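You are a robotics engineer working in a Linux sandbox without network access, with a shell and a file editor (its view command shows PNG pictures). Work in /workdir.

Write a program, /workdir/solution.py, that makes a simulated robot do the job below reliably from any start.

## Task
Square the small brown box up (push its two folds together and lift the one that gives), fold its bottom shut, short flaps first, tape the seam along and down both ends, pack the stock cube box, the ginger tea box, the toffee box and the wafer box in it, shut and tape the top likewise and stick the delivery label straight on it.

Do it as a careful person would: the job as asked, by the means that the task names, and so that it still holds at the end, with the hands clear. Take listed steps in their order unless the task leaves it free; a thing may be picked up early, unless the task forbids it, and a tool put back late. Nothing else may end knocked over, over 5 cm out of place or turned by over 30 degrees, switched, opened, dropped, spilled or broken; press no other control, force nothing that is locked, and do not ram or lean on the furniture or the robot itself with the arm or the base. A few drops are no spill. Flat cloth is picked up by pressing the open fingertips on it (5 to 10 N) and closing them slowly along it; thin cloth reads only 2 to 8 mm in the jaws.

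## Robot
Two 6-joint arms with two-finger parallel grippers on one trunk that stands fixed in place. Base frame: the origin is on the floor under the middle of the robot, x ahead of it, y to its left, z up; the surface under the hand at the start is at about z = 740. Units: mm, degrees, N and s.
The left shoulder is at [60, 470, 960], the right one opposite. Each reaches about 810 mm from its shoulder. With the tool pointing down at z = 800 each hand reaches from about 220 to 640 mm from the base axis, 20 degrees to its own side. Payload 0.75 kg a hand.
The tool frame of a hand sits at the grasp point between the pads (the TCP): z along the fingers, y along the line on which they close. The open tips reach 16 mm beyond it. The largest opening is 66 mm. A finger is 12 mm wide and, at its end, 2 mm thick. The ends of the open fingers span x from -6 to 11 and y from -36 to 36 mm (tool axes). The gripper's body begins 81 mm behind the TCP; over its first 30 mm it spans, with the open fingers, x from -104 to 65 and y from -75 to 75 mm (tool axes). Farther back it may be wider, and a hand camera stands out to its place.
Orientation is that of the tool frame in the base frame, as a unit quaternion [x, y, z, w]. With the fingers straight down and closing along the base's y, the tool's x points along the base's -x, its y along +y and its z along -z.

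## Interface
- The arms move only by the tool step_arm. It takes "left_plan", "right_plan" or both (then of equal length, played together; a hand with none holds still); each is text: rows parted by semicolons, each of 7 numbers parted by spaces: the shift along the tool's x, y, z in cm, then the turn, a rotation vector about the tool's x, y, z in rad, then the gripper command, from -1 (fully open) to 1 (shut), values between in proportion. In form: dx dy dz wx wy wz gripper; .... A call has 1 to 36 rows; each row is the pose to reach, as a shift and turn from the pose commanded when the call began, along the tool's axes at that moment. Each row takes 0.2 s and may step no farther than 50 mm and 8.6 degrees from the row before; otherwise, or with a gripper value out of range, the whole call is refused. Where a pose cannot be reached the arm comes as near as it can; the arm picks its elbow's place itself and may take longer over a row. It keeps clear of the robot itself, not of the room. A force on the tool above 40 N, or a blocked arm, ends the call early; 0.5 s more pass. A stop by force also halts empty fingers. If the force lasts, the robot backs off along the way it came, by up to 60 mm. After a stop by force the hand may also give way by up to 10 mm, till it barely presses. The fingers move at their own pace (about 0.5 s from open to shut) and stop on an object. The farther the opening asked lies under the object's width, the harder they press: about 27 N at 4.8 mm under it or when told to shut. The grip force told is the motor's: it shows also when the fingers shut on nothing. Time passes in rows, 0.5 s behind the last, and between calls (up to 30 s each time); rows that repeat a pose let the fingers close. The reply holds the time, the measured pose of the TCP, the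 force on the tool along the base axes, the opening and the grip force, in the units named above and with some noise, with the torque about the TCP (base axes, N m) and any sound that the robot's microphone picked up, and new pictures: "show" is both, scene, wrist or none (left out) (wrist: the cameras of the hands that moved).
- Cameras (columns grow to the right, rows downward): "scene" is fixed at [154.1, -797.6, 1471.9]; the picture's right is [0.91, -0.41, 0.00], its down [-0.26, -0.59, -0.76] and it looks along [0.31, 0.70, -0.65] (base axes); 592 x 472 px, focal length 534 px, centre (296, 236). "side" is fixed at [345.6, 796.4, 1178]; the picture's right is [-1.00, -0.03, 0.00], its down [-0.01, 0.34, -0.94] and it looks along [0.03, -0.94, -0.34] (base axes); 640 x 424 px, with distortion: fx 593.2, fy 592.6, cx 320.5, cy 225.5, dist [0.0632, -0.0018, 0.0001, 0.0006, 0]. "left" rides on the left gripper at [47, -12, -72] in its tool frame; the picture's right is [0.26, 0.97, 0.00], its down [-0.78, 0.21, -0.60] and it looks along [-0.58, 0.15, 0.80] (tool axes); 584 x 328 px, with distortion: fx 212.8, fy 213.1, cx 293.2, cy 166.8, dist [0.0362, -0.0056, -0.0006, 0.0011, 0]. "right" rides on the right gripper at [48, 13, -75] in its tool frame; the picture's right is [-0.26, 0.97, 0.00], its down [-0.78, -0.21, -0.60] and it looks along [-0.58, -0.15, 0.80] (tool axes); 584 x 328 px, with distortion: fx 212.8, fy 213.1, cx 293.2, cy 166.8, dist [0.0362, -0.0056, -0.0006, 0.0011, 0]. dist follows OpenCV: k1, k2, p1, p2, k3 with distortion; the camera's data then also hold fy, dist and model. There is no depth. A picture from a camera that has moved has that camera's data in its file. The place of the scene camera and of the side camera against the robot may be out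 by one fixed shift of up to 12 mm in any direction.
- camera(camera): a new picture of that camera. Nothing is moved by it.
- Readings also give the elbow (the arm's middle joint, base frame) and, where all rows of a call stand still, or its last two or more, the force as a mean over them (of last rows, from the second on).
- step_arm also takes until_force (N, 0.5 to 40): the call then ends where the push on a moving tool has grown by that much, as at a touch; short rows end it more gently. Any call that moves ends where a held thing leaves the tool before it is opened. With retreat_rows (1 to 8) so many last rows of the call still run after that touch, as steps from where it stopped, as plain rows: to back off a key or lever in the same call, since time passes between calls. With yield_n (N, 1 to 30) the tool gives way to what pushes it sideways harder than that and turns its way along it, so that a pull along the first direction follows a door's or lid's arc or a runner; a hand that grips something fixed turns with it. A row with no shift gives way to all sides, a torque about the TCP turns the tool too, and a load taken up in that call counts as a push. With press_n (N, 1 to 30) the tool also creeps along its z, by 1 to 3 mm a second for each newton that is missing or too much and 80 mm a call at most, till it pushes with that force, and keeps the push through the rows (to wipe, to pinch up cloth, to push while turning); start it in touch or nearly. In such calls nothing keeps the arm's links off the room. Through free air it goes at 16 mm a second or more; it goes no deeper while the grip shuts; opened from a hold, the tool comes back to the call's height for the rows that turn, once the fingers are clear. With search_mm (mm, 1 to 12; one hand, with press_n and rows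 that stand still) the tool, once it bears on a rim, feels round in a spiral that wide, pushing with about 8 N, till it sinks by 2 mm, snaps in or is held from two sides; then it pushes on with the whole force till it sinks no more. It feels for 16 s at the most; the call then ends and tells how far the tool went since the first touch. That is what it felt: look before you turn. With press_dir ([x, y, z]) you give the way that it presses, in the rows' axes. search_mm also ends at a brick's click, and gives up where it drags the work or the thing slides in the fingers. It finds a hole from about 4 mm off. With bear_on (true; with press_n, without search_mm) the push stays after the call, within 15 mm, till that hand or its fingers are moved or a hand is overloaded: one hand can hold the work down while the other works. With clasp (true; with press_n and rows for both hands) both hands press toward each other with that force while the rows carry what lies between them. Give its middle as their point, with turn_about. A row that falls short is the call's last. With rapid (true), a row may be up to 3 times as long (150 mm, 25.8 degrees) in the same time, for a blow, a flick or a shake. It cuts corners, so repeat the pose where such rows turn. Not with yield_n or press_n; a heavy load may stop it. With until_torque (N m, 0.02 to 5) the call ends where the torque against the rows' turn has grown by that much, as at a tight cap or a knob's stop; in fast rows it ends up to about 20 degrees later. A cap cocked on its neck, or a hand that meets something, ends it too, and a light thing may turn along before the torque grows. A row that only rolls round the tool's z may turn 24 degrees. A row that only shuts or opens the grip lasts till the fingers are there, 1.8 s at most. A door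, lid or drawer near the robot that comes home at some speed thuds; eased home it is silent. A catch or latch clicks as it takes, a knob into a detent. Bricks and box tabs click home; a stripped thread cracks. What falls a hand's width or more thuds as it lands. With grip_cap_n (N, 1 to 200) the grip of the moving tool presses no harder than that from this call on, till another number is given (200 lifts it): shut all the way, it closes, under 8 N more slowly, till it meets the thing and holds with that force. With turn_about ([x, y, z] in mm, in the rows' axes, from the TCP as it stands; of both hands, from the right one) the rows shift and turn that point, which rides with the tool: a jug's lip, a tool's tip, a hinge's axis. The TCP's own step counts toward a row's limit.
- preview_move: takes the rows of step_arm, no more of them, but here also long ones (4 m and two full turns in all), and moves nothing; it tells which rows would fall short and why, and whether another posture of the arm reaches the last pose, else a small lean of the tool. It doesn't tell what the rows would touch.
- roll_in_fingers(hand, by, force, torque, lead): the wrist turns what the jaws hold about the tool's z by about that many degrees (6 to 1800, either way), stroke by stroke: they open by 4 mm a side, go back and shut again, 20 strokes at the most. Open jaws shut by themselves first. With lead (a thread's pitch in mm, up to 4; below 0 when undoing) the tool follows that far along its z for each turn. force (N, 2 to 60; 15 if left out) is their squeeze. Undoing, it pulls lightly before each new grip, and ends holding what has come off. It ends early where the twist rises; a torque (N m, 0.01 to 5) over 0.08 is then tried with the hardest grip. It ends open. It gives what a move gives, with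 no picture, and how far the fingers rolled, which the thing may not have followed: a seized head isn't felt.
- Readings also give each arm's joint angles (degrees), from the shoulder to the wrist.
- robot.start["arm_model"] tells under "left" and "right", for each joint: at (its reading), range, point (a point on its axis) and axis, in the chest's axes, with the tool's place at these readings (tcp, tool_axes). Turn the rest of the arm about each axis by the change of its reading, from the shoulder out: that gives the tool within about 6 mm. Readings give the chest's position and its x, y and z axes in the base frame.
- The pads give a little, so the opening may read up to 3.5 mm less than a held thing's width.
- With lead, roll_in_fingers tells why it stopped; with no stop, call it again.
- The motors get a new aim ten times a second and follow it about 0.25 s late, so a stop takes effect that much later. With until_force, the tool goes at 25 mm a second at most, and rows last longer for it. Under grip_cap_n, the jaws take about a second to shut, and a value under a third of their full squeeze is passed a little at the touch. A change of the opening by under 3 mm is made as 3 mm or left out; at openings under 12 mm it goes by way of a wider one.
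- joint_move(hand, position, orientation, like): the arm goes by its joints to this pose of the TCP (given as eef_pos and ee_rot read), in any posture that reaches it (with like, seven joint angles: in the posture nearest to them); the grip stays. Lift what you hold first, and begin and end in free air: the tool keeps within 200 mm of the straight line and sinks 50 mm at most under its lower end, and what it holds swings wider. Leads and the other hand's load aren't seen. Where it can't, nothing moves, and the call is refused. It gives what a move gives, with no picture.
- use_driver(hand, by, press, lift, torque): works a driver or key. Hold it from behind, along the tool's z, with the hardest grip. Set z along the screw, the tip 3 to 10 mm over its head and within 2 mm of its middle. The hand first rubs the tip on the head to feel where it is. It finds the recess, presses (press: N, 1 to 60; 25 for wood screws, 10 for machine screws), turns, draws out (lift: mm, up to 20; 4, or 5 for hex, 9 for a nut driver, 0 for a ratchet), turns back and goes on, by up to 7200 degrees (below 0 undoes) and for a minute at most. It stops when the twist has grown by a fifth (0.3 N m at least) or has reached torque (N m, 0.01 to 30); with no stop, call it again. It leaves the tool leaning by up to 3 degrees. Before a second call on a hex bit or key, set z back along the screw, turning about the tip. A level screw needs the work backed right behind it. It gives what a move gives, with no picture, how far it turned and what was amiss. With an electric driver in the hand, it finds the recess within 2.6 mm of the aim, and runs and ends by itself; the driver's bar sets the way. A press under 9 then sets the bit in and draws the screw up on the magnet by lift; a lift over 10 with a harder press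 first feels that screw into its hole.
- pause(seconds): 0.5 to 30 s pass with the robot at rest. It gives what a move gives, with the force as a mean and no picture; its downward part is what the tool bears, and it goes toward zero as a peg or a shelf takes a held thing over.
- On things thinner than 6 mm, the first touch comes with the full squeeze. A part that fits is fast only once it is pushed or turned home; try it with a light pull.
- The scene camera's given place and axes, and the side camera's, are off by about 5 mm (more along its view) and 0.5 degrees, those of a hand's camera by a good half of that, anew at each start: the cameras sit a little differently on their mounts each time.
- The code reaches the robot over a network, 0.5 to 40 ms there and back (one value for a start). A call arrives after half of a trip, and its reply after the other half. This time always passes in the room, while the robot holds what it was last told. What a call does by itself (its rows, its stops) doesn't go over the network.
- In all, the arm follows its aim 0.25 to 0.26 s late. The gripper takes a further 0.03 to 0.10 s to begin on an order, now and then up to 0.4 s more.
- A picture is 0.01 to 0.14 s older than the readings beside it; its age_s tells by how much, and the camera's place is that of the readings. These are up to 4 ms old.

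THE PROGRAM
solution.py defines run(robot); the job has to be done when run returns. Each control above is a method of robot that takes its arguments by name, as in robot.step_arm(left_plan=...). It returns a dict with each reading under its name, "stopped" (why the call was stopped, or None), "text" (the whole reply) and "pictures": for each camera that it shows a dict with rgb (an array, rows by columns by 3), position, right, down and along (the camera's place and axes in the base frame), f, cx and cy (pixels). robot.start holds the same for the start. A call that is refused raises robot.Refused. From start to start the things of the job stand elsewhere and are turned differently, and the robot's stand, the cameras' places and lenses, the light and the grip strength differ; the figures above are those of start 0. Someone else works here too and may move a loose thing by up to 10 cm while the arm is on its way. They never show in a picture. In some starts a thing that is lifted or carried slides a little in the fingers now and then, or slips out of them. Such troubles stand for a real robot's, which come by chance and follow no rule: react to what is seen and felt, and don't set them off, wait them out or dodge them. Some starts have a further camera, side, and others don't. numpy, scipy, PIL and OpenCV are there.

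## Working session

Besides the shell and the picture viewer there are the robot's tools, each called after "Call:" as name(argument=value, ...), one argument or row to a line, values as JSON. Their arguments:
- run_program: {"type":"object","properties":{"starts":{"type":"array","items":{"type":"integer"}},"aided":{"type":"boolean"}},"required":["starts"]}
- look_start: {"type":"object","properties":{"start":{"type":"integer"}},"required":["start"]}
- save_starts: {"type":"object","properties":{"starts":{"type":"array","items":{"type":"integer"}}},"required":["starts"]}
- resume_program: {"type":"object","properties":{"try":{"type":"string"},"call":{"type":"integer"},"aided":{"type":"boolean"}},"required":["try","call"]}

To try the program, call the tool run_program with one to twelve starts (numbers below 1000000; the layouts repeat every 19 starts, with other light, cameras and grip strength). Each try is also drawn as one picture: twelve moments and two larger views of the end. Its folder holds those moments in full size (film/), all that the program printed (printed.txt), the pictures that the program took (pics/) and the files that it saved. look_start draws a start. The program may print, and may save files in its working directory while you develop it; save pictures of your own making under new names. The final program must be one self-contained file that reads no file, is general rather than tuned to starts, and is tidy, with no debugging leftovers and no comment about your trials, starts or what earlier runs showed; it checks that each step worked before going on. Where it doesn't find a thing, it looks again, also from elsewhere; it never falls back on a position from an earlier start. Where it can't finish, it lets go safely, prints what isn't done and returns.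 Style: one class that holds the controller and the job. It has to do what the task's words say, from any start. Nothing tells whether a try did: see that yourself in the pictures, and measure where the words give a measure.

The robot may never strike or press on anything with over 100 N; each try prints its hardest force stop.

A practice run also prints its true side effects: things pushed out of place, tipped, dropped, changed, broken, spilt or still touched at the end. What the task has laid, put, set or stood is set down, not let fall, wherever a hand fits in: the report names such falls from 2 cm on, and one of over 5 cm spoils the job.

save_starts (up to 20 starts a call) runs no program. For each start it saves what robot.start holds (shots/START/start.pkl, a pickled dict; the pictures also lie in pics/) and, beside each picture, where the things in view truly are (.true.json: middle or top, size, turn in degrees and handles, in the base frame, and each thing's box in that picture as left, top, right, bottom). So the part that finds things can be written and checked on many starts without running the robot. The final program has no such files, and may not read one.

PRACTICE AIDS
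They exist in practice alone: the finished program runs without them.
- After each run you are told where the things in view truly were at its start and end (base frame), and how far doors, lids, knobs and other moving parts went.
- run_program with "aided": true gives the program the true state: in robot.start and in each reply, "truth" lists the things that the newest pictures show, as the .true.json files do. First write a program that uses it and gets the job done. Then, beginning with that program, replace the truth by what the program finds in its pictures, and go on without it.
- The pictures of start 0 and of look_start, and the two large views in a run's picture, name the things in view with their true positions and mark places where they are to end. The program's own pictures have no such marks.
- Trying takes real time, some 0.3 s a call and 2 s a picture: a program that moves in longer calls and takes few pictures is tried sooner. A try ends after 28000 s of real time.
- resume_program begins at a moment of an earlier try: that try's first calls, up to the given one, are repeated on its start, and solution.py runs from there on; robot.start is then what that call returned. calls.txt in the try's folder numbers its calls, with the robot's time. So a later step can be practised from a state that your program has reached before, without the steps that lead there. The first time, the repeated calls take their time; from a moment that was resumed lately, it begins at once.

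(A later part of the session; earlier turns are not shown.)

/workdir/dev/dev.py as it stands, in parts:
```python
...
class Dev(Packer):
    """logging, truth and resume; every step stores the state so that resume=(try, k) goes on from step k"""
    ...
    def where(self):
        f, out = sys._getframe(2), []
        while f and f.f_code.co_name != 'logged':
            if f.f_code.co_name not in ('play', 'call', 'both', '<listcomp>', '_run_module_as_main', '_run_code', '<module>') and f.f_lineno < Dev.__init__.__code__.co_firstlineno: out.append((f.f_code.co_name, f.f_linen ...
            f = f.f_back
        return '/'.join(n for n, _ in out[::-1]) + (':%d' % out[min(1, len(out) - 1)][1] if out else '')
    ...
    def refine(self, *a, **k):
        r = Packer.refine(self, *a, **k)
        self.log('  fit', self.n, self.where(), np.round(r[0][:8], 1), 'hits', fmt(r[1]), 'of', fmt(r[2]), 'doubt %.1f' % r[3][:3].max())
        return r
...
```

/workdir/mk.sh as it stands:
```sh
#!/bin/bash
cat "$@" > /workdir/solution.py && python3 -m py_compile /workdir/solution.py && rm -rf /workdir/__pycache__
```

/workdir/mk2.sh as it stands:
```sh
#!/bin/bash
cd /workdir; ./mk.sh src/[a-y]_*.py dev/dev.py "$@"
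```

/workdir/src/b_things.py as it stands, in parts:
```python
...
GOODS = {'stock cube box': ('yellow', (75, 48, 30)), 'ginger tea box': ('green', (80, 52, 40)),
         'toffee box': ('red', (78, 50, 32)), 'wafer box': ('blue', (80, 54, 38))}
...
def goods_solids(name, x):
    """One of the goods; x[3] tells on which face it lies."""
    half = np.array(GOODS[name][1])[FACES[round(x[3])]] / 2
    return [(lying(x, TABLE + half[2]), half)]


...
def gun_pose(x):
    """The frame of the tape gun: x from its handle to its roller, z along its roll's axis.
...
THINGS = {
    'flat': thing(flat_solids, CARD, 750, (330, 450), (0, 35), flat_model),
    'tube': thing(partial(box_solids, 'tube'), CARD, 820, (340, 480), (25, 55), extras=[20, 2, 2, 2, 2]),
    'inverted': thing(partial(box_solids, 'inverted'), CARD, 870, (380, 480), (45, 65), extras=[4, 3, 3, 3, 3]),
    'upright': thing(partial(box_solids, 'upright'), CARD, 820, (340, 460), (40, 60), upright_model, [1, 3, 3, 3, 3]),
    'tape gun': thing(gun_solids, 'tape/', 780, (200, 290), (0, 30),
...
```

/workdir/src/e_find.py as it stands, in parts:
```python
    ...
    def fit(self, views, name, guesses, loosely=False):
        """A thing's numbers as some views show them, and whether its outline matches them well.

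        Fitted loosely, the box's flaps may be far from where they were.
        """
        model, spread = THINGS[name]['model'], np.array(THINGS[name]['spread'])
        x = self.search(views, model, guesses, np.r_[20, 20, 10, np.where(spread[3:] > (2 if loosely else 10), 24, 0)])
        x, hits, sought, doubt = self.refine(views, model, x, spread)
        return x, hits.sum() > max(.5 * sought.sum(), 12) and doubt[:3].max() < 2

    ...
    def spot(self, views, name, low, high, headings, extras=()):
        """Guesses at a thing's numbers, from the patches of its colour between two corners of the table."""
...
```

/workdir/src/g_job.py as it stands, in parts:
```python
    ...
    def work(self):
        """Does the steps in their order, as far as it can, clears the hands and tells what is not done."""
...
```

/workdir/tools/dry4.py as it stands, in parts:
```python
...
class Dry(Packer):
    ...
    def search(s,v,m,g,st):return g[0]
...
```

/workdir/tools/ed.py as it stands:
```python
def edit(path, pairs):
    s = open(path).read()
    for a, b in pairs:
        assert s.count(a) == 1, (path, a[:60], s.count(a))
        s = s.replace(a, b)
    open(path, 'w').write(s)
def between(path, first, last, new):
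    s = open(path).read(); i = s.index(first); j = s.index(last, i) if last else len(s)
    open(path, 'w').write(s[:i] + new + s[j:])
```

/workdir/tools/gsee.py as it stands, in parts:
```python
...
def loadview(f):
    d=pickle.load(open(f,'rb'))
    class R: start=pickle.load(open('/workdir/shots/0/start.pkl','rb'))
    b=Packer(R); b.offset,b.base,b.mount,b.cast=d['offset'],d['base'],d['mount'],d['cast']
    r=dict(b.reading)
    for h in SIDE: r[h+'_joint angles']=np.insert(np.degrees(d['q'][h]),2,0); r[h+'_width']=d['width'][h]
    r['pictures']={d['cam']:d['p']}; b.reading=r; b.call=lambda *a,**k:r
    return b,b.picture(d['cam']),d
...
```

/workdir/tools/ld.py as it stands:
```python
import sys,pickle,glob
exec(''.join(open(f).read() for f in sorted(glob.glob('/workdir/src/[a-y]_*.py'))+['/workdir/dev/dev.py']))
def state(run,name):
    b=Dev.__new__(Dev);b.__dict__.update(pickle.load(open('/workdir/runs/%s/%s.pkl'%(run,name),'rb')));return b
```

```bash
cd /workdir && python3 - <<'EOF'
exec(open('tools/ed.py').read())
edit('src/e_find.py',[("""        x = self.search(views, model, guesses, np.r_[20, 20, 10, np.where(spread[3:] > (2 if loosely else 10), 24, 0)])
        x, hits, sought, doubt = self.refine(views, model, x, spread)
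""","""        steps = np.r_[20, 20, 10, np.where(spread[3:] > (2 if loosely else 10), 24, 0)]
        rests = {round(x[3]) for x in guesses if THINGS[name]['rests']}
        if len(rests) > 1:
            guesses = [self.search(views, model, [x for x in guesses if round(x[3]) == rest], steps) for rest in rests]
        x, hits, sought, doubt = self.refine(views, model, self.search(views, model, guesses, steps), spread)
""")])
EOF
cat dev/dev.py | head -120; grep -h "^fit" runs/107_start258/log.txt | grep -i gun | head -8; ls runs | tail -30
```

```text
import pickle, copy, os, sys, time, json, glob, traceback
np.set_printoptions(precision=1, suppress=True, linewidth=200)
BOX = 'small brown box'; GUN = 'red tape gun'
def fmt(v): return '[' + ' '.join('%.0f' % a for a in np.ravel(v)) + ']'
def pad(b):
    b.__dict__.setdefault('laid', None); b.__dict__.setdefault('dazzled', set())
    if 'tape gun' in b.known: b.known['tape gun'] = np.r_[b.known['tape gun'], 0][:4]
    if b.gun_home is not None: b.gun_home = np.r_[b.gun_home, 0][:4]
class Dev(Packer):
    """logging, truth and resume; every step stores the state so that resume=(try, k) goes on from step k"""
    def __init__(self, robot, resume=None, last=99, once=False):
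        self.n = 0; self.truth = {}; self.k = 0
        Packer.__init__(self, robot) if not resume else None
        if resume:
            self.adrift = set(); self.seat = np.zeros(5); self.setbacks = 0
            self.__dict__.update(pickle.load(open('/workdir/runs/%s/m%s.pkl' % resume, 'rb'))); self.robot = robot
            pad(self)
            if isinstance(self.dropped, set): self.dropped = dict.fromkeys(self.dropped, 'right')
        else:
            for t in robot.start.get('truth') or []: self.truth[t['name']] = dict(t, n=0)
        self.troubled = resume and str(resume[1]).startswith('T')
        self.first, self.last, self.once = self.k, last, once
    def log(self, *a):
        open('log.txt', 'a').write(' '.join(' '.join(map(str, a)).split()) + '\n')
    def steps(self):
        return Packer.steps(self)[self.first:self.last + 1]
    def attempt(self, what, step):
        names = [w for w, _ in Packer.steps(self)]
        if what in names:
            self.k = names.index(what)
            if not os.path.exists('m%d.pkl' % self.k): self.mark(self.k)
        def logged():
            try: step()
            except Exception as e:
                self.log('TROUBLE', self.n, what, repr(e)[:200], ['%s:%d' % (f.name, f.lineno) for f in traceback.extract_tb(sys.exc_info()[2])][1:]); raise
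        ok = Packer.attempt(self, what, logged)
        if not ok:
            self.snap('scene'); self.mark('T%d' % self.n)
            if self.once: raise StopIteration
        return ok
    def work(self):
        if self.troubled: self.recover()
        try: Packer.work(self); self.k += 1; self.mark(self.k)
        except StopIteration: pass
    def where(self):
        f, out = sys._getframe(2), []
        while f and f.f_code.co_name != 'logged':
            if f.f_code.co_name not in ('play', 'call', 'both', '<listcomp>', '_run_module_as_main', '_run_code', '<module>') and f.f_lineno < Dev.__init__.__code__.co_firstlineno: out.append((f.f_code.co_name, f.f_lineno))
            f = f.f_back
        return '/'.join(n for n, _ in out[::-1]) + (':%d' % out[min(1, len(out) - 1)][1] if out else '')
    def call(self, control, **a):
        self.n += 1
        r = Packer.call(self, control, **a); moved = []
        for t in r.get('truth') or []:
            old = self.truth.get(t['name'], {}); ref = old.get('ref')
            if 'yaw' in t and (t['name'] == BOX or not t['name'].startswith(BOX)):
                now = np.r_[t['centre'], t['yaw'], t['tilt']]
                if ref is not None and np.abs(now - ref).max() > 1.5: moved.append(t['name']); ref = now
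                if ref is None: ref = now
            self.truth[t['name']] = dict(t, n=self.n, ref=ref)
        if control == 'step_arm': self.tell(self.where(), [h[0] for h in SIDE if h + '_plan' in a], moved)
        elif control != 'camera': self.tell(self.where(), a.get('hand', 'r')[0], moved)
        else:
            if moved: self.tell('camera', '', moved)
            self.shot = r['pictures'][a['camera']]
            pickle.dump(dict(p=self.shot, cam=a['camera'], q={h: self.joints(h) for h in SIDE}, truth=r.get('truth'), offset=self.offset, base=self.base, mount=self.mount, cast=self.cast, known=self.known, stance=self.stance, where=self.where(), width={h: self.reading[h + '_width'] for h in SIDE}), open('%03d.pk' % self.n, 'wb'))
        for line in r['text'].split('\n'):
            k = line.split(':')[0]
            if not (k.startswith(('left_', 'right_', 'chest', 'clock', 'taken', 'stops so far')) or 'allow a turn' in k): self.log('  >', self.n, line[:250])
        return r
    def rows(self, hand, path):
        pickle.dump((self.n + 1, hand, np.array(path), self.joints(hand)), open('paths.pkl', 'ab'))
        return Packer.rows(self, hand, path)
    def mark(self, name):
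        d = {k: v for k, v in self.__dict__.items() if k not in ('robot', 'shot')}
        d['reading'] = {k: v for k, v in self.reading.items() if k != 'pictures'}
        pickle.dump(d, open('m%s.pkl' % name, 'wb')); self.log('MARK', name, 'call', self.n, 't=%.0f' % self.reading['clock'])
    def snap(self, cam):
        self.call('camera', camera=cam)
    def refine(self, *a, **k):
        r = Packer.refine(self, *a, **k)
        self.log('  fit', self.n, self.where(), np.round(r[0][:8], 1), 'hits', fmt(r[1]), 'of', fmt(r[2]), 'doubt %.1f' % r[3][:3].max())
        return r
    def see(self, hand, name, *a, **k):
        x = Packer.see(self, hand, name, *a, **k); t = self.true_x(name)
        self.log('  SAW', name, fmt(x), '' if t is None else 'error ' + fmt(np.r_[x[:2] - t[:2], wrap(x[2] - t[2], 180)]))
        return x
    def taped(self, end, *a, **k):
        r = Packer.taped(self, end, *a, **k); self.log('  TAPED', end, r); return r
    def true_x(self, name):
        try:
            if name == 'flat': F = true_flat({n: t for n, t in self.truth.items() if t['n'] >= self.n - 1}); return np.r_[apply(F, [185, 0, 0])[:2], heading(F[:, 0])]
            if name in STANCES:
                T = self.true_box(2); return np.r_[T[:2, 3], self.truth[BOX]['yaw'] + (90 if name == 'tube' else 0)]
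            t = self.truth[{'tape gun': GUN, 'feeder': 'delivery label', 'label': 'delivery label'}.get(name, name)]
            return np.r_[t['centre'][:2], t['yaw'] + (90 if name in ('feeder', 'label') else 0)]
        except Exception: return None
    def tell(self, tag, hands='lr', things=()):
        r = self.reading; s = '%d %s t=%.0f' % (self.n, tag, r['clock'])
        for h in SIDE:
            if h[0] in hands: s += ' | %s %s e%s F%s w%.1f' % (h[0].upper(), fmt(self.at(h)[:3, 3]), fmt(self.at(h)[:3, 3] - self.aim(h)[:3, 3]), fmt(r[h + '_contact_force']), r[h + '_width']) + (' g%.0f' % r[h + '_grasp_force'] if 'jaws' in tag else '')
        ang = {''.join(w[0] for w in n.split()[3:]): t['now'] for n, t in sorted(self.truth.items()) if 'now' in t and t['n'] == self.n}
        old = self.__dict__.setdefault('ang', {}); ang = {k: v for k, v in ang.items() if abs(v - old.get(k, 0)) > 1.5}; old.update(ang)
        s += ' | ' + ' '.join('%s %.0f' % a for a in ang.items() if a[0] not in ('bw', 'rw') or 'lw' not in ang)
        for n in things:
            t = self.truth[n]; s += ' | %s %s y%d t%d' % (n[:5], fmt(t['centre']), t['yaw'], t['tilt'])
            if n == GUN and 'roll' in tag: s = s[:s.rindex('|') + 2] + gunpose(self)
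        if 'roll' in tag: s += ' box %s' % (fmt(apply(inv(self.box()), self.true_box()[:3, 3])))
        self.log(s)
    def true_box(self, fresh=1):
        """origin in the middle, X left->right, Y to the top flaps, Z front->back"""
        M = {'front': (0, 0, -76.75), 'back': (0, 0, 76.75), 'left': (-111.75, 0, 0), 'right': (111.75, 0, 0)}; A = []; P = []
        last = max(t['n'] for n, t in self.truth.items() if n.startswith(BOX))
        for n, t in self.truth.items():
            w = n.split()[3:]
            if not n.startswith(BOX) or t['n'] < last - fresh + 1 or w == ['inside']: continue
            if not w: A.append(M['front']); P.append(t['centre'])
            elif w[1] == 'wall': A.append(M[w[0]]); P.append(t['centre'])
            else: A.append(np.add(M[w[0]], [0, (51 if w[0] in ('front', 'back') else 47) * (1 if w[1] == 'top' else -1), 0])); P.append(t['pivot'])
fit 144 seal/tape/take_gun/find_gun/see/fit:1303 [ 345.2 -497.7 2.2 0. ] hits [80] of [97] doubt 0.3
fit 146 seal/tape/take_gun/find_gun/fetch_gun/draw/take/see/fit:1303 [ 343.6 -499.1 2. 0. ] hits [71] of [87] doubt 0.3
fit 150 seal/tape/take_gun/find_gun/fetch_gun/draw/take/unmoved:1436 [ 343.3 -498.4 2.4 0. ] hits [93] of [121] doubt 0.3
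fit 159 seal/tape/take_gun/find_gun/fetch_gun/draw/see/fit:1303 [ 376. -501.2 1.7 0. ] hits [72] of [90] doubt 0.3
fit 161 seal/tape/take_gun/take/see/fit:1303 [ 379.1 -499. 1.6 0. ] hits [119] of [126] doubt 0.2
fit 165 seal/tape/take_gun/take/unmoved:1436 [ 379.8 -498.5 1.7 0. ] hits [128] of [177] doubt 0.1
fit 419 seal/tape/take_gun/find_gun/see/fit:1303 [ 378.4 -500.7 1.1 0. ] hits [105] of [113] doubt 0.3
fit 421 seal/tape/take_gun/take/see/fit:1303 [ 382. -499.3 0.6 0. ] hits [113] of [121] doubt 0.2
100_start242
100_start243
100_start244
100_start245
100_start246
101_start241
101_start243
101_start245
102_start247
102_start248
102_start249
102_start250
102_start251
102_start252
102_start253
102_start255
103_start249
104_start253
105_start249
106_start249
107_start256
107_start257
107_start258
107_start259
107_start260
107_start261
107_start262
107_start263
107_start264
107_start265
```

```bash
cd /workdir && cat > tools/restfit.py <<'EOF'
exec(open('/workdir/tools/gsee.py').read().split("if __name__")[0])
from multiprocessing import Pool
import collections
def one(a):
    run,n,name=a
    try: b,v,d=loadview('/workdir/runs/%s/%03d.pk'%(run,n))
    except Exception as e: return None
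    t=[t for t in d['truth'] or [] if t['name']==(GUN if name=='tape gun' else name)]
    if not t or 'stance' not in d: return None
    t=t[0]; c=np.array(t['centre'])
    b.known,b.stance,b.dropped=d['known'],d['stance'],{name:1}
    turns=(0,45,90,135) if name in GOODS else np.arange(0,360,20)
    g=[g for rest in range(THINGS[name]['rests']) for g in b.spot([v],name,c[:2]-300,c[:2]+300,turns,rest)]
    if not g: return None
    m=THINGS[name]['model']; sp=np.array(THINGS[name]['spread'])
    x0,h,s,dd=b.refine([v],m,b.search([v],m,g,np.r_[20,20,10,0]),sp); s0=h.sum()>max(.5*s.sum(),12) and dd[:3].max()<2
    x1,s1=b.fit([v],name,g)
    def ok(x):
        p=gun_pose(x)[:3,3] if name=='tape gun' else goods_solids(name,x)[0][0][:3,3]
        return bool(np.linalg.norm(p[:2]-c[:2])<16 and abs(p[2]-c[2])<(8 if name=='tape gun' else 4))
    return run,n,name,(bool(s0),ok(x0)),(bool(s1),ok(x1)),fmt(x1),fmt(c),t['yaw'],t['tilt']
jobs=[]
for f in sorted(glob.glob('/workdir/runs/*/log.txt')):
    run=f.split('/')[-2]
    if run[:3]<'078': continue
    L=open(f).read().split('\n')
    for i,l in enumerate(L):
        w=l.split()
        if l.startswith('fit') and 'see/fit' in w[2]:
            if 'find_gun' in w[2] and ('find_fallen' in w[2] or hash(l)%4==0): jobs.append((run,int(w[1]),'tape gun'))
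            elif 'find_fallen' in w[2]:
                nm=[g for l2 in L[i:i+40] if l2.startswith('SAW') for g in GOODS if g in l2]
                if nm: jobs.append((run,int(w[1]),nm[0]))
with Pool(4) as p: R=[r for r in p.map(one,jobs) if r]
for kind in (True,False):
    print('gun' if kind else 'goods','(sure, right) old -> new'); 
    for k,c in sorted(collections.Counter((r[3],r[4]) for r in R if (r[2]=='tape gun')==kind).items()): print('  ',k,c)
for r in R:
    if r[4]==(True,False) or r[3]==(True,True) and r[4]!=(True,True): print(*r)
EOF
time python3 tools/restfit.py
```

```text
gun (sure, right) old -> new
   ((False, False), (False, False)) 64
   ((False, False), (False, True)) 20
   ((False, False), (True, False)) 1
   ((False, False), (True, True)) 31
   ((False, True), (False, False)) 1
   ((False, True), (False, True)) 17
   ((False, True), (True, True)) 2
   ((True, False), (True, False)) 1
   ((True, False), (True, True)) 1
   ((True, True), (False, False)) 3
   ((True, True), (False, True)) 2
   ((True, True), (True, False)) 1
   ((True, True), (True, True)) 112
goods (sure, right) old -> new
   ((True, False), (True, False)) 4
   ((True, True), (True, True)) 15
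084_start78 90 stock cube box (True, False) (True, False) [468 -43 23 1] [467 -50 755] -158.0 0
084_start80 346 wafer box (True, False) (True, False) [267 3 13 1] [257 0 759] -164.0 0
084_start90 257 stock cube box (True, False) (True, False) [266 10 16 1] [267 6 755] 16.0 0
095_start210 222 stock cube box (True, False) (True, False) [298 76 6 1] [298 81 755] 11.0 0
097_start234 236 tape gun (True, False) (True, False) [461 -443 40 4] [451 -442 786] 40.0 90
103_start249 540 tape gun (True, True) (False, True) [482 -168 33 6] [485 -169 815] 32.0 90
105_start249 557 tape gun (False, False) (True, False) [497 -170 54 4] [483 -184 812] 51.0 90
106_start249 675 tape gun (True, True) (False, False) [447 -190 53 7] [482 -170 813] 32.0 90
106_start249 734 tape gun (True, True) (True, False) [459 -184 32 7] [482 -170 813] 32.0 90
106_start249 821 tape gun (True, True) (False, False) [420 -207 41 7] [482 -170 813] 32.0 90
106_start249 977 tape gun (True, True) (False, False) [412 -159 23 2] [482 -170 813] 32.0 90
107_start258 631 tape gun (True, True) (False, True) [466 -365 79 7] [466 -339 817] 76.0 90
real	3m17.039s
user	6m22.427s
sys	0m0.457s
```

```bash
cd /workdir
cat > exp/k1.py <<'EOF'
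def run(robot):
    b = Dev(robot, resume=('107_start258', 'T454'))
    b.work()
EOF
./mk2.sh exp/k1.py; ls runs/107_start258/m*.pkl; grep -E "MARK|TROUBLE" runs/107_start258/log.txt | cut -c1-150 | head -20
```

```text
runs/107_start258/m0.pkl
runs/107_start258/m1.pkl
runs/107_start258/m10.pkl
runs/107_start258/m11.pkl
runs/107_start258/m2.pkl
runs/107_start258/m3.pkl
runs/107_start258/m4.pkl
runs/107_start258/m5.pkl
runs/107_start258/m6.pkl
runs/107_start258/m7.pkl
runs/107_start258/m8.pkl
runs/107_start258/m9.pkl
runs/107_start258/mT454.pkl
runs/107_start258/mT477.pkl
runs/107_start258/mT498.pkl
runs/107_start258/mT519.pkl
runs/107_start258/mT540.pkl
runs/107_start258/mT598.pkl
runs/107_start258/mT619.pkl
runs/107_start258/mT640.pkl
runs/107_start258/mT661.pkl
MARK 0 call 0 t=0
MARK 1 call 46 t=134
MARK 2 call 95 t=269
MARK 3 call 105 t=303
MARK 4 call 206 t=594
MARK 5 call 232 t=674
MARK 6 call 259 t=748
MARK 7 call 295 t=822
MARK 8 call 332 t=901
MARK 9 call 367 t=969
TROUBLE 453 shut and tape the top RuntimeError('a move was stopped in row 21 (right hand): the held thing left the tool; the commanded pose is now the
MARK T454 call 454 t=1257
TROUBLE 476 find what has fallen RuntimeError('the tape gun is not to be seen') ['find_fallen:1940', 'find_gun:2049', 'see:2467', 'see:1310']
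MARK T477 call 477 t=1301
TROUBLE 497 find what has fallen RuntimeError('the tape gun is not to be seen') ['find_fallen:1940', 'find_gun:2049', 'see:2467', 'see:1310']
MARK T498 call 498 t=1336
TROUBLE 518 find what has fallen RuntimeError('the tape gun is not to be seen') ['find_fallen:1940', 'find_gun:2049', 'see:2467', 'see:1310']
MARK T519 call 519 t=1368
TROUBLE 539 find what has fallen RuntimeError('the tape gun is not to be seen') ['find_fallen:1940', 'find_gun:2049', 'see:2467', 'see:1310']
MARK T540 call 540 t=1400
```

Call:
resume_program(
  try="107_start258",
  call=454,
  aided=true,
)

```text
start 258: the program ran to its end; ended at 1410 s after 70 calls; force stops 0; side effects: none; picture: runs/108_start258/film.png
truly, at the start (base frame, mm): small brown box middle [399.0, -94.0, 742.0], turned -107.0 degrees; stock cube box middle [231.0, 85.0, 755.0], turned 1.0 degrees; small brown box inside top [356.0, -81.0, 818.0], turned -107.0 degrees; ginger tea box middle [359.0, 99.0, 760.0], turned 164.0 degrees; toffee box middle [330.0, 294.0, 756.0], turned -62.0 degrees; wafer box middle [295.0, 193.0, 759.0], turned -5.0 degrees; delivery label middle [482.0, 155.0, 815.0], turned -61.0 degrees; label feeder middle [505.0, 167.0, 777.0], turned -61.0 degrees; small brown box left bottom flap middle [328.0, -36.0, 748.0], turned to 0.0 degrees (shut 90.0, open 0.0); small brown box front bottom flap middle [314.0, -68.0, 742.0], turned to 0.0 degrees (shut 90.0, open 0.0); small brown box back bottom flap middle [270.0, -211.0, 751.0], turned to 0.0 degrees (shut 90.0, open 0.0); small brown box left wall middle [409.0, -61.0, 748.0], turned to 2.0 degrees (shut 90.0, open 0.0); small brown box back wall middle [355.0, -237.0, 751.0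], turned to 178.0 degrees (shut 90.0, open 0.0); small brown box right bottom flap middle [263.0, -246.0, 744.0], turned to -0.0 degrees (shut 90.0, open 0.0); small brown box right wall middle [344.0, -271.0, 744.0], turned to 2.0 degrees (shut 90.0, open 0.0); small brown box left top flap middle [491.0, -86.0, 748.0], turned to 0.0 degrees (shut 90.0, open 0.0)
truly, at the end (base frame, mm): small brown box middle [394.0, -53.0, 792.0], turned -31.0 degrees; stock cube box middle [330.0, -56.0, 762.0], turned 148.0 degrees; small brown box inside top [354.0, -119.0, 748.0], turned -31.0 degrees; ginger tea box middle [415.0, -108.0, 767.0], turned 149.0 degrees; toffee box middle [292.0, -131.0, 763.0], turned -32.0 degrees; wafer box middle [376.0, -180.0, 766.0], turned -33.0 degrees; delivery label middle [373.0, -93.0, 845.0], turned -122.0 degrees; red tape gun middle [380.0, -497.0, 769.0], turned 2.0 degrees; small brown box back top flap middle [334.0, -152.0, 843.0], turned to 90.2 degrees (shut 90.0, open 0.0); small brown box back wall middle [314.0, -184.0, 792.0], turned to 90.2 degrees (shut 90.0, open 0.0); small brown box right top flap middle [417.0, -157.0, 839.0], turned to 89.9 degrees (shut 90.0, open 0.0); small brown box right wall middle [449.0, -177.0, 792.0], turned to 89.8 degrees (shut 90.0, open 0.0); small brown box left top flap middle [291.0, -80.0, 839.0], turned to 89.9 degrees (shut 90.0, open 0.0); small brown box front top flap middle [374.0, -86.0, 843.0], turned to 90.3 degrees (shut 90.0, open 0.0)
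truly, parts that move: small brown box left bottom flap turns from 90 (shut) to 0 (open) degrees: 0 at the start, 0 to 122 on the way, 89.7 at the end; small brown box front bottom flap turns from 90 (shut) to 0 (open) degrees: 0 at the start, -1 to 90.3 on the way, 90 at the end; small brown box back bottom flap turns from 90 (shut) to 0 (open) degrees: 0 at the start, -9.2 to 90.3 on the way, 90 at the end; small brown box left wall turns from 90 (shut) to 0 (open) degrees: 2 at the start, 2 to 91.4 on the way, 89.8 at the end; small brown box back wall turns from 90 (shut) to 0 (open) degrees: 178 at the start, 88.6 to 178 on the way, 90.2 at the end; small brown box right bottom flap turns from 90 (shut) to 0 (open) degrees: -0 at the start, -0 to 124 on the way, 89.7 at the end; small brown box right wall turns from 90 (shut) to 0 (open) degrees: 2 at the start, 2 to 91.4 on the way, 89.8 at the end; small brown box left top flap turns from 90 (shut) to 0 (open) degrees: 0 at the start, 0 to 122.7 on the way, 89.9 at the end
The box is packed, taped and labelled.
```

```bash
cd /workdir && ./lg 108_start258 454 530 | cut -c1-210 | grep -v "^fit.*seal\|travel" | head -60
cat > exp/k1.py <<'EOF'
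def run(robot):
    b = Dev(robot, resume=('102_start249', 'T500'))
    b.work()
EOF
./mk2.sh exp/k1.py
```

```text
455 let_go/jaws:2342 R [486 -376 1150] e[0 0 -1] F[1 0 1] g0
fit 460 see/fit:1319 [ 464. -353.3 75.3 6.2] hits [65] of [77] doubt 1.0
SAW tape gun [464 -353 75 6] error [-2 -14 -1]
462 rake_gun/drag:1501 R [489 -318 866] e[0 0 4] F[1 0 2]
463 drag/bear:1116 R [489 -318 864] e[0 0 4] F[1 0 1]
464 drag/bear:1116 R [489 -318 861] e[1 0 3] F[0 0 2]
465 drag/bear:1116 R [489 -318 859] e[0 0 4] F[2 -1 4]
466 drag/bear:1116 R [489 -318 859] e[1 0 6] F[1 -1 6]
467 drag/bear:1116 R [490 -318 859] e[1 1 8] F[0 -2 14]
468 rake_gun/drag:1502 R [571 -341 902] e[0 -1 -1] F[0 0 -4] red t [533 -357 769] y95 t0
fit 470 see/fit:1319 [ 535.8 -360.6 94.7 0. ] hits [82] of [89] doubt 0.4
SAW tape gun [536 -361 95 0] error [3 -4 0]
fit 472 see/fit:1319 [ 534.4 -364.4 94.6 0. ] hits [65] of [78] doubt 0.4
SAW tape gun [534 -364 95 0] error [1 -7 0]
474 draw/take:1450 R [557 -408 813] e[1 0 4] F[1 0 2] w43.7
475 take/settle:1451 R [556 -407 807] e[0 1 -2] F[0 0 1] w43.7
fit 476 take/unmoved:1452 [ 534.4 -365.4 94.6 0. ] hits [62] of [103] doubt 0.2
477 draw/take:1453 R [555 -408 765] e[-1 0 -2] F[0 1 2] w43.7
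478 take/jaws:1454 R [555 -407 765] e[-1 0 -2] F[1 0 4] w21.7 g26
479 fetch_gun/draw:1491 R [332 -516 767] e[1 1 0] F[3 0 -3] w21.7 red t [380 -495 769] y2 t0
481 put/settle:1468 R [332 -519 767] e[1 -1 0] F[3 1 -4] w21.7 red t [379 -497 769] y2 t0
482 put_back/put:1469 R [332 -518 767] e[1 -1 0] F[3 0 -4] w21.7
483 put/jaws:1471 R [332 -519 767] e[1 -1 0] F[-1 0 0] w43.7 g0
484 put_back/put:1472 R [330 -519 877] e[0 -2 0] F[0 0 -4] w43.7
fit 485 see/fit:1319 [ 378.3 -501.3 1.3 0. ] hits [72] of [87] doubt 0.3
SAW tape gun [378 -501 1 0] error [-2 -4 -1]
MARK 9 call 485
fit 487 see/fit:1319 [ 360.3 -122.5 -32. -0.4 89.5 89.9 89.2 87.6] hits [148] of [165] doubt 0.4
SAW upright [360 -122 -32 0 90 90 89 88] error [5 -1 -1]
TAPED 1 True
TAPED 0 True
TAPED -1 True
MARK 10 call 493
fit 495 see/fit:1319 [483.1 150.2 28.8] hits [60] of [60] doubt 0.4
SAW feeder [483 150 29] error [1 -5 0]
498 peel/settle:2269 L [390 107 822] e[-1 0 0] F[-1 4 2] w25.8
499 label/peel:2270 L [430 128 822] e[0 0 2] F[1 -4 -3] w25.8
500 peel/jaws:2271 L [431 129 829] e[1 0 9] F[-4 4 4] w0.4 g26 deliv [483 155 820] y-61 t0
501 label/peel:2272 L [333 75 941] e[0 0 1] F[0 0 -3] w0.2 deliv [379 98 910] y-63 t33
fit 503 see/fit:1319 [ 361.6 -123.1 -31.7 -0.5 89.2 88.4 89. 85. ] hits [140] of [148] doubt 0.3
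SAW upright [362 -123 -32 0 89 88 89 85] error [6 -2 -1]
fit 505 lay_label/unmoved:2288 [ 361. -122.5 -31.5 -0.4 88.7 87. 88.7 82.8] hits [127] of [145] doubt 0.3
506 label/lay_label:2290 L [337 -65 873] e[1 1 4] F[-1 2 1] w0.2 small [394 -54 792] y-31 t90 stock [330 -57 762] y148 t0 ginge [415 -109 767] y149 t0 toffe [292 -131 763] y-32 t0 wafer [376 -180 766] y-33 t0 d
fit 508 see/fit:1319 [379.5 -98.9 -32.5 12.7] hits [31] of [49] doubt 0.6
SAW label [379 -99 -32 13] error [2 -3 0]
510 fix_label/dab:2328 R [416 -122 860] e[2 0 5] F[1 0 5] w35.9
511 label/fix_label:2304 L [337 -66 872] e[1 1 2] F[1 2 -1] w14.1 deliv [375 -94 854] y-122 t0
512 label/fix_label:2305 L [325 -53 883] e[0 0 -1] F[2 -4 -2] w14.1 deliv [373 -93 845] y-122 t0
513 label/fix_label:2306 L [288 93 935] e[1 -1 0] F[2 -4 -1] w14.1
514 label/fix_label:2308 R [415 -123 889] e[0 0 -1] F[0 0 -2] w35.7
516 label/dab:2328 R [345 -79 881] e[-1 1 3] F[1 0 2] w35.7
517 label/dab:2328 R [346 -80 860] e[0 0 6] F[1 0 7] w35.9
518 label:2319 R [346 -80 914] e[0 1 -1] F[0 1 -2] w35.7
fit 520 see/fit:1319 [377.3 -94.7 -31.8 4. ] hits [63] of [81] doubt 0.3
SAW label [377 -95 -32 4] error [4 -2 0]
MARK 11 call 524
```

Call:
resume_program(
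  try="102_start249",
  call=500,
  aided=true,
)

```text
start 249: the program ran to its end; ended at 1538 s after 95 calls; force stops 0; side effects: none; picture: runs/109_start249/film.png
truly, at the start (base frame, mm): small brown box middle [386.0, -202.0, 742.0], turned -112.0 degrees; stock cube box middle [398.0, -23.0, 755.0], turned -160.0 degrees; small brown box inside top [344.0, -186.0, 818.0], turned -112.0 degrees; ginger tea box middle [384.0, 144.0, 760.0], turned -175.0 degrees; toffee box middle [347.0, 271.0, 756.0], turned 96.0 degrees; wafer box middle [610.0, -57.0, 759.0], turned -71.0 degrees; delivery label middle [572.0, 94.0, 815.0], turned -84.0 degrees; small brown box back wall middle [330.0, -341.0, 751.0], turned to 178.0 degrees (shut 90.0, open 0.0); small brown box left wall middle [399.0, -170.0, 748.0], turned to 2.0 degrees (shut 90.0, open 0.0); small brown box back top flap middle [412.0, -374.0, 751.0], turned to 0.0 degrees (shut 90.0, open 0.0); small brown box front top flap middle [468.0, -235.0, 742.0], turned to 0.0 degrees (shut 90.0, open 0.0); small brown box left top flap middle [478.0, -201.0, 748.0], turned to 0.0 degrees (shut 90.0, open 0.0); small brown box back bottom flap middle [247.0, -308.0, 751.0], turned to 0.0 degrees (shut 90.0, open 0.0); small brown box right wall middle [317.0, -374.0, 744.0], turned to 2.0 degrees (shut 90.0, open 0.0); small brown box front bottom flap middle [303.0, -169.0, 742.0], turned to 0.0 degrees (shut 90.0, open 0.0); small brown box left bottom flap middle [320.0, -138.0, 748.0], turned to 0.0 degrees (shut 90.0, open 0.0)
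truly, at the end (base frame, mm): small brown box middle [383.0, -38.0, 792.0], turned -32.0 degrees; delivery label middle [360.0, -80.0, 845.0], turned -122.0 degrees; red tape gun middle [405.0, -592.0, 769.0], turned 6.0 degrees; small brown box back top flap middle [323.0, -137.0, 843.0], turned to 90.2 degrees (shut 90.0, open 0.0); small brown box back wall middle [303.0, -169.0, 792.0], turned to 90.2 degrees (shut 90.0, open 0.0); small brown box right wall middle [438.0, -163.0, 792.0], turned to 89.8 degrees (shut 90.0, open 0.0)
truly, parts that move: small brown box back wall turns from 90 (shut) to 0 (open) degrees: 178 at the start, 90.2 to 178 on the way, 90.2 at the end; small brown box left wall turns from 90 (shut) to 0 (open) degrees: 2 at the start, 2 to 89.8 on the way, 89.8 at the end; small brown box back top flap turns from 90 (shut) to 0 (open) degrees: 0 at the start, 0 to 90.3 on the way, 90.2 at the end; small brown box front top flap turns from 90 (shut) to 0 (open) degrees: 0 at the start, 0 to 90.3 on the way, 90.3 at the end; small brown box left top flap turns from 90 (shut) to 0 (open) degrees: 0 at the start, 0 to 90 on the way, 89.9 at the end; small brown box back bottom flap turns from 90 (shut) to 0 (open) degrees: 0 at the start, 0 to 0 on the way, 0 at the end; small brown box right wall turns from 90 (shut) to 0 (open) degrees: 2 at the start, 2 to 89.8 on the way, 89.8 at the end; small brown box front bottom flap turns from 90 (shut) to 0 (open) degrees: 0 at the start, 0 to 90 on the way, 90 at the end
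Could not find what has fallen: the tape gun is not to be seen.
The box is packed, taped and labelled.
```

```bash
cd /workdir; cp bak/final100.py solution.py; for s in 256 260 262 263 264; do echo == $s; grep -E "TROUBLE" runs/107_start$s/log.txt | cut -c1-330; done; grep -E "^> .*(force|stopp)" runs/107_start262/log.txt | cut -c1-200
```

```text
== 256
TROUBLE 178 shut and tape its bottom RuntimeError('the tape was not cut') ['seal:2224', 'tape:2186']
TROUBLE 326 pack 4 of the goods RuntimeError('a move was stopped in row 7 (left hand): the held thing left the tool; the commanded pose is now the measured one') ['pack:1901', 'next_goods:1884', 'shift_goods:1563', 'lift_goods:1501', 'move:1057', 'play:1005']
TROUBLE 348 pack 4 of the goods RuntimeError('a move was stopped in row 6 (left hand): the held thing left the tool; the commanded pose is now the measured one') ['pack:1901', 'next_goods:1884', 'shift_goods:1565', 'put:1448', 'reach:1099', 'travel:1076', 'play:1005']
== 260
TROUBLE 147 shut and tape its bottom RuntimeError('the long flap has jammed on a short one') ['seal:2223', 'shut:2005', 'fold_in:1998']
TROUBLE 496 shut and tape the top RuntimeError('a move was stopped in row 6 (right hand): the held thing left the tool; the commanded pose is now the measured one') ['seal:2224', 'tape:2184', 'put_back:1467', 'put:1448', 'reach:1099', 'travel:1076', 'play:1005']
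== 262
== 263
TROUBLE 88 square the box RuntimeError('the right hand cannot get at its work') ['square:1740', 'lay_out:1733', 'make_room:1722', 'draw_goods:1540', 'draw:1472', 'take:1426', 'plan:1422', 'reach:1096']
TROUBLE 302 pack 1 of the goods RuntimeError('the box has been moved') ['pack:1909', 'put:1450']
TROUBLE 584 stick the label on RuntimeError('the label is not to be seen') ['label:2300', 'fix_label:2279', 'label_error:2261', 'see:2467', 'see:1310']
== 264
TROUBLE 465 shut and tape the top RuntimeError('a move was stopped in row 31 (right hand): the held thing left the tool; the commanded pose is now the measured one') ['seal:2224', 'tape:2160', 'take_gun:2113', 'move:1057', 'play:1005']
> 112 stopped in row 10 (right hand): the force on the tool passed its limit at 40 N (the readings are from after the stop); the commanded pose is now the measured one
```

```bash
cd /workdir && ./lg 107_start262 104 120 | cut -c1-220; echo; ./lg 107_start263 560 600 | cut -c1-200; echo; ./lg 107_start256 160 200 | cut -c1-220
```

```text
109 stand_up:1772 R [237 -281 892] e[-2 0 -2] F[-1 2 1]
110 stand_up/jaws:1773 R [240 -285 899] e[1 -3 4] F[-2 -4 23] w5.4 g33 bbf -7 lw 74
111 stand_up:1776 R [294 -189 1021] e[0 -2 -3] F[-3 -3 -3] w2.4 bbf -4 lw 92
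112 stand_up:1776 R [311 -171 986] e[9 4 23] F[0 -3 5] w2.4 bbf -7 btf -6 lw 80
> 112 stopped in row 10 (right hand): the force on the tool passed its limit at 40 N (the readings are from after the stop)
113 stand_up/anchor:1057 L [299 450 1090] e[-1 0 0] F[3 -1 2]
114 stand_up/anchor:1057 R [311 -171 986] e[0 0 0] F[-1 -1 2] w2.4
115 stand_up:1776 R [311 -171 987] e[8 4 23] F[8 1 33] w2.4
116 stand_up/jaws:1777 R [303 -176 965] e[0 0 1] F[1 0 1] w49.5 g0 bbf -4 btf -0
117 stand_up:1778 R [322 -186 1040] e[1 -1 0] F[0 -1 -2] w49.5
119 camera small [433 -83 866] y151 t90
fit 119 see/fit:1303 [ 391.6 -136. -27.6 10. 0.8 2.2 0.9 -0.5] hits [115] of [120] doubt 0.6
SAW inverted [392 -136 -28 10 1 2 1 0] error [7 7 1]
MARK 3 call 119

TAPED -1 True
MARK 10 call 562
fit 564 see/fit:1303 [638. 88.7 0.2] hits [69] of [81] doubt 0.3
SAW feeder [638 89 0] error [-4 -5 -1]
568 peel/settle:2252 L [536 96 821] e[0 1 -1] F[1 -1 2] w25.7
569 label/peel:2253 L [581 97 819] e[-1 1 -1] F[-4 3 1] w25.7
570 peel/jaws:2254 L [583 96 822] e[2 1 2] F[-9 5 7] w1.4 g33 deliv [644 93 822] y-90 t3
571 label/peel:2255 L [471 96 935] e[0 1 -5] F[0 0 -2] w0.2 deliv [525 94 910] y-92 t33
fit 573 see/fit:1303 [ 384.5 -124.6 -32.1 0.2 90. 91.9 90. 91.6] hits [128] of [136] doubt 0.4
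SAW upright [385 -125 -32 0 90 92 90 92] error [-9 -4 0]
574 reach/travel:1099 L [370 -74 946] e[1 0 -2] F[-2 5 1] w0.2 deliv [406 -101 910] y-122 t44
fit 575 lay_label/unmoved:2271 [ 384.6 -124. -32.2 0.3 90. 92.8 90.1 90.8] hits [121] of [133] doubt 0.4
576 label/lay_label:2273 L [362 -66 870] e[2 1 1] F[-2 1 4] w0.2 small [434 -54 792] y-32 t90 stock [374 -56 762] y148 t0 wafer [457 -114 766] y-30 t0 deliv [405 -98 858] y-122 t2
fit 578 see/fit:1303 [ 266. -196.6 -90.5 11. ] hits [22] of [61] doubt 2.9
fit 580 see/fit:1303 [ 265.9 -210.8 89.8 8. ] hits [20 2] of [59 64] doubt 0.6
fit 582 see/fit:1303 [ 133.9 -171. -90.3 219.1] hits [5 1] of [9 29] doubt 12.0
fit 584 see/fit:1303 [ 176.1 -145. -51.3 177.1] hits [0 11] of [31 68] doubt 1.9
TROUBLE 584 stick the label on RuntimeError('the label is not to be seen') ['label:2300', 'fix_label:2279', 'label_error:2261', 'see:2467', 'see:1310']
MARK T585 call 585
fit 588 see/fit:1303 [ 393.5 -100.4 -32.2 26.8] hits [27] of [46] doubt 1.0
SAW label [394 -100 -32 27] error [-12 -2 0]
590 fix_label/dab:2311 R [438 -125 860] e[1 -1 6] F[-1 -2 14] w35.9 deliv [406 -98 858] y-122 t0
591 label/fix_label:2287 L [362 -66 869] e[3 1 -1] F[-1 1 -1] w14.2 toffe [328 -126 763] y-32 t0 deliv [404 -97 854] y-122 t0
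592 label/fix_label:2288 L [356 -49 876] e[1 1 -5] F[2 -4 -3] w14.2
593 label/fix_label:2289 L [340 114 920] e[2 1 -5] F[2 -4 -2] w14.2 deliv [402 -95 845] y-122 t0
594 label/fix_label:2291 R [438 -125 886] e[1 0 -3] F[1 0 -2] w35.8
596 label/dab:2311 R [369 -83 877] e[0 -1 0] F[0 0 2] w35.8
597 label/dab:2311 R [370 -81 861] e[0 1 6] F[-1 -4 14] w36.0
598 label:2302 R [370 -82 912] e[0 0 -3] F[1 0 -2] w35.8
fit 600 see/fit:1303 [393.7 -97.1 -32.6 5.7] hits [77] of [77] doubt 0.3
SAW label [394 -97 -33 6] error [-8 -2 -1]

161 roll_on/roll:2122 R [95 49 964] e[-10 4 -3] F[-6 7 -7] w23.2 phi 13 t91 roller [-131 -10 25] fk [-119 3 49] box [-3 -10 0]
> 161 heard: rip
162 roll_on/roll:2122 R [92 51 939] e[-8 3 -1] F[-3 2 -2] w23.6 phi 10 t91 roller [-130 -10 12] fk [-119 3 37] box [-3 -10 0]
163 roll_on/roll:2122 R [83 58 959] e[0 -1 -8] F[0 0 -8] w23.6 phi 7 t91 roller [-140 -10 40] fk [-130 -1 65] box [-3 -10 0]
164 roll_on/roll:2122 R [108 43 961] e[1 0 -5] F[-2 4 -7] w22.4 phi 1 t90 roller [-106 -15 63] fk [-99 0 75] box [-3 -10 0]
> 164 heard: rip
165 roll_on/roll:2122 R [123 32 943] e[-1 1 3] F[0 0 2] w23.6 phi -6 t89 roller [-87 -14 64] fk [-83 1 41] box [-3 -10 0]
> 165 heard: snap, rip
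166 seal/tape/cut/<genexpr>/roll:2122 R [182 -16 1052] e[-2 3 10] F[-1 4 4] w25.1 phi 31 t88 roller [-57 -22 65] fk [-81 6 35] box [-3 -10 0]
> 166 heard: rip, rip
167 seal/tape/cut/<genexpr>/roll:2122 R [185 -20 1048] e[-1 1 6] F[0 5 2] w23.6 phi 29 t90 roller [-47 -17 65] fk [-59 3 45] box [-3 -10 0]
> 167 heard: rip
168 seal/tape/cut/<genexpr>/roll:2122 R [187 -21 1051] e[-3 3 9] F[-1 5 3] w25.5 phi 31 t89 roller [-48 -18 65] fk [-73 6 35] box [-3 -10 0]
> 168 heard: rip
169 tape/roll:2122 R [152 3 1079] e[0 1 -8] F[0 1 -7] w23.6 phi 65 t89 roller [-179 -21 32] fk [-152 0 41] box [-3 -10 0]
> 169 heard: rip, snap
170 seal/tape:2182 L [446 4 1009] e[-1 0 -4] F[0 -1 -2]
171 reach/travel:1099 R [480 -368 1155] e[-1 1 -5] F[0 1 -2] w21.7 red t [470 -375 1102] y102 t86
172 reach/travel:1099 R [505 -289 1161] e[0 0 -5] F[-6 0 -6] w21.7 red t [465 -264 1182] y128 t69
173 reach/travel:1099 R [484 -496 886] e[-1 1 -2] F[-4 3 -3] w21.7 red t [515 -471 888] y28 t78
174 put_back/put:1451 R [447 -432 772] e[3 0 6] F[0 -1 10] w22.0 red t [477 -407 769] y18 t0
175 put/settle:1452 R [447 -432 772] e[3 0 6] F[1 -1 10] w21.7
176 put_back/put:1453 R [546 -432 771] e[2 0 5] F[-6 -1 6] w21.7 red t [575 -406 769] y18 t0
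177 put/jaws:1455 R [543 -433 765] e[-1 -1 0] F[-5 0 1] w43.7 g0
178 put_back/put:1456 R [542 -433 872] e[-2 -1 -4] F[-1 0 -2] w43.7
TROUBLE 178 shut and tape its bottom RuntimeError('the tape was not cut') ['seal:2224', 'tape:2186']
MARK T179 call 179
fit 183 see/fit:1303 [ 348.2 -112.3 -33.4 1.2 87.3 89.2 89.7 88.9] hits [117] of [161] doubt 0.5
SAW inverted [348 -112 -33 1 87 89 90 89] error [8 8 1]
TAPED 1 True
TAPED 0 True
TAPED -1 True
MARK 4 call 191
fit 193 see/fit:1303 [ 348.3 -114. -32.8 1.1 85.4 88.7 89.4 86.8] hits [117] of [133] doubt 0.4
SAW inverted [348 -114 -33 1 85 89 89 87] error [8 6 1]
196 slide/clasp:1807 L [350 5 843] e[-3 2 -3] F[-4 4 1] R [243 -165 848] e[-1 0 -1] F[-3 -4 2] w65.7
197 clasp/settle:1808 L [354 1 844] e[1 -2 -2] F[-5 3 2] R [244 -164 848] e[0 0 0] F[-1 -2 1] w65.7
198 slide/clasp:1809 L [352 -5 844] e[6 2 -2] F[-2 8 1] R [248 -158 843] e[-3 -3 -6] F[-5 -8 2] w65.7 small [384 -54 866] y147 t90
199 slide/clasp:1810 L [309 -119 871] e[-1 1 -5] F[3 -5 -4] R [309 -350 875] e[-1 -2 -3] F[0 0 -3] w65.7 small [319 -161 866] y179 t90
200 slide/clasp:1810 L [310 -108 900] e[0 2 -6] F[2 -4 -3] R [308 -360 905] e[-2 -2 -3] F[-1 1 -3] w65.7
```

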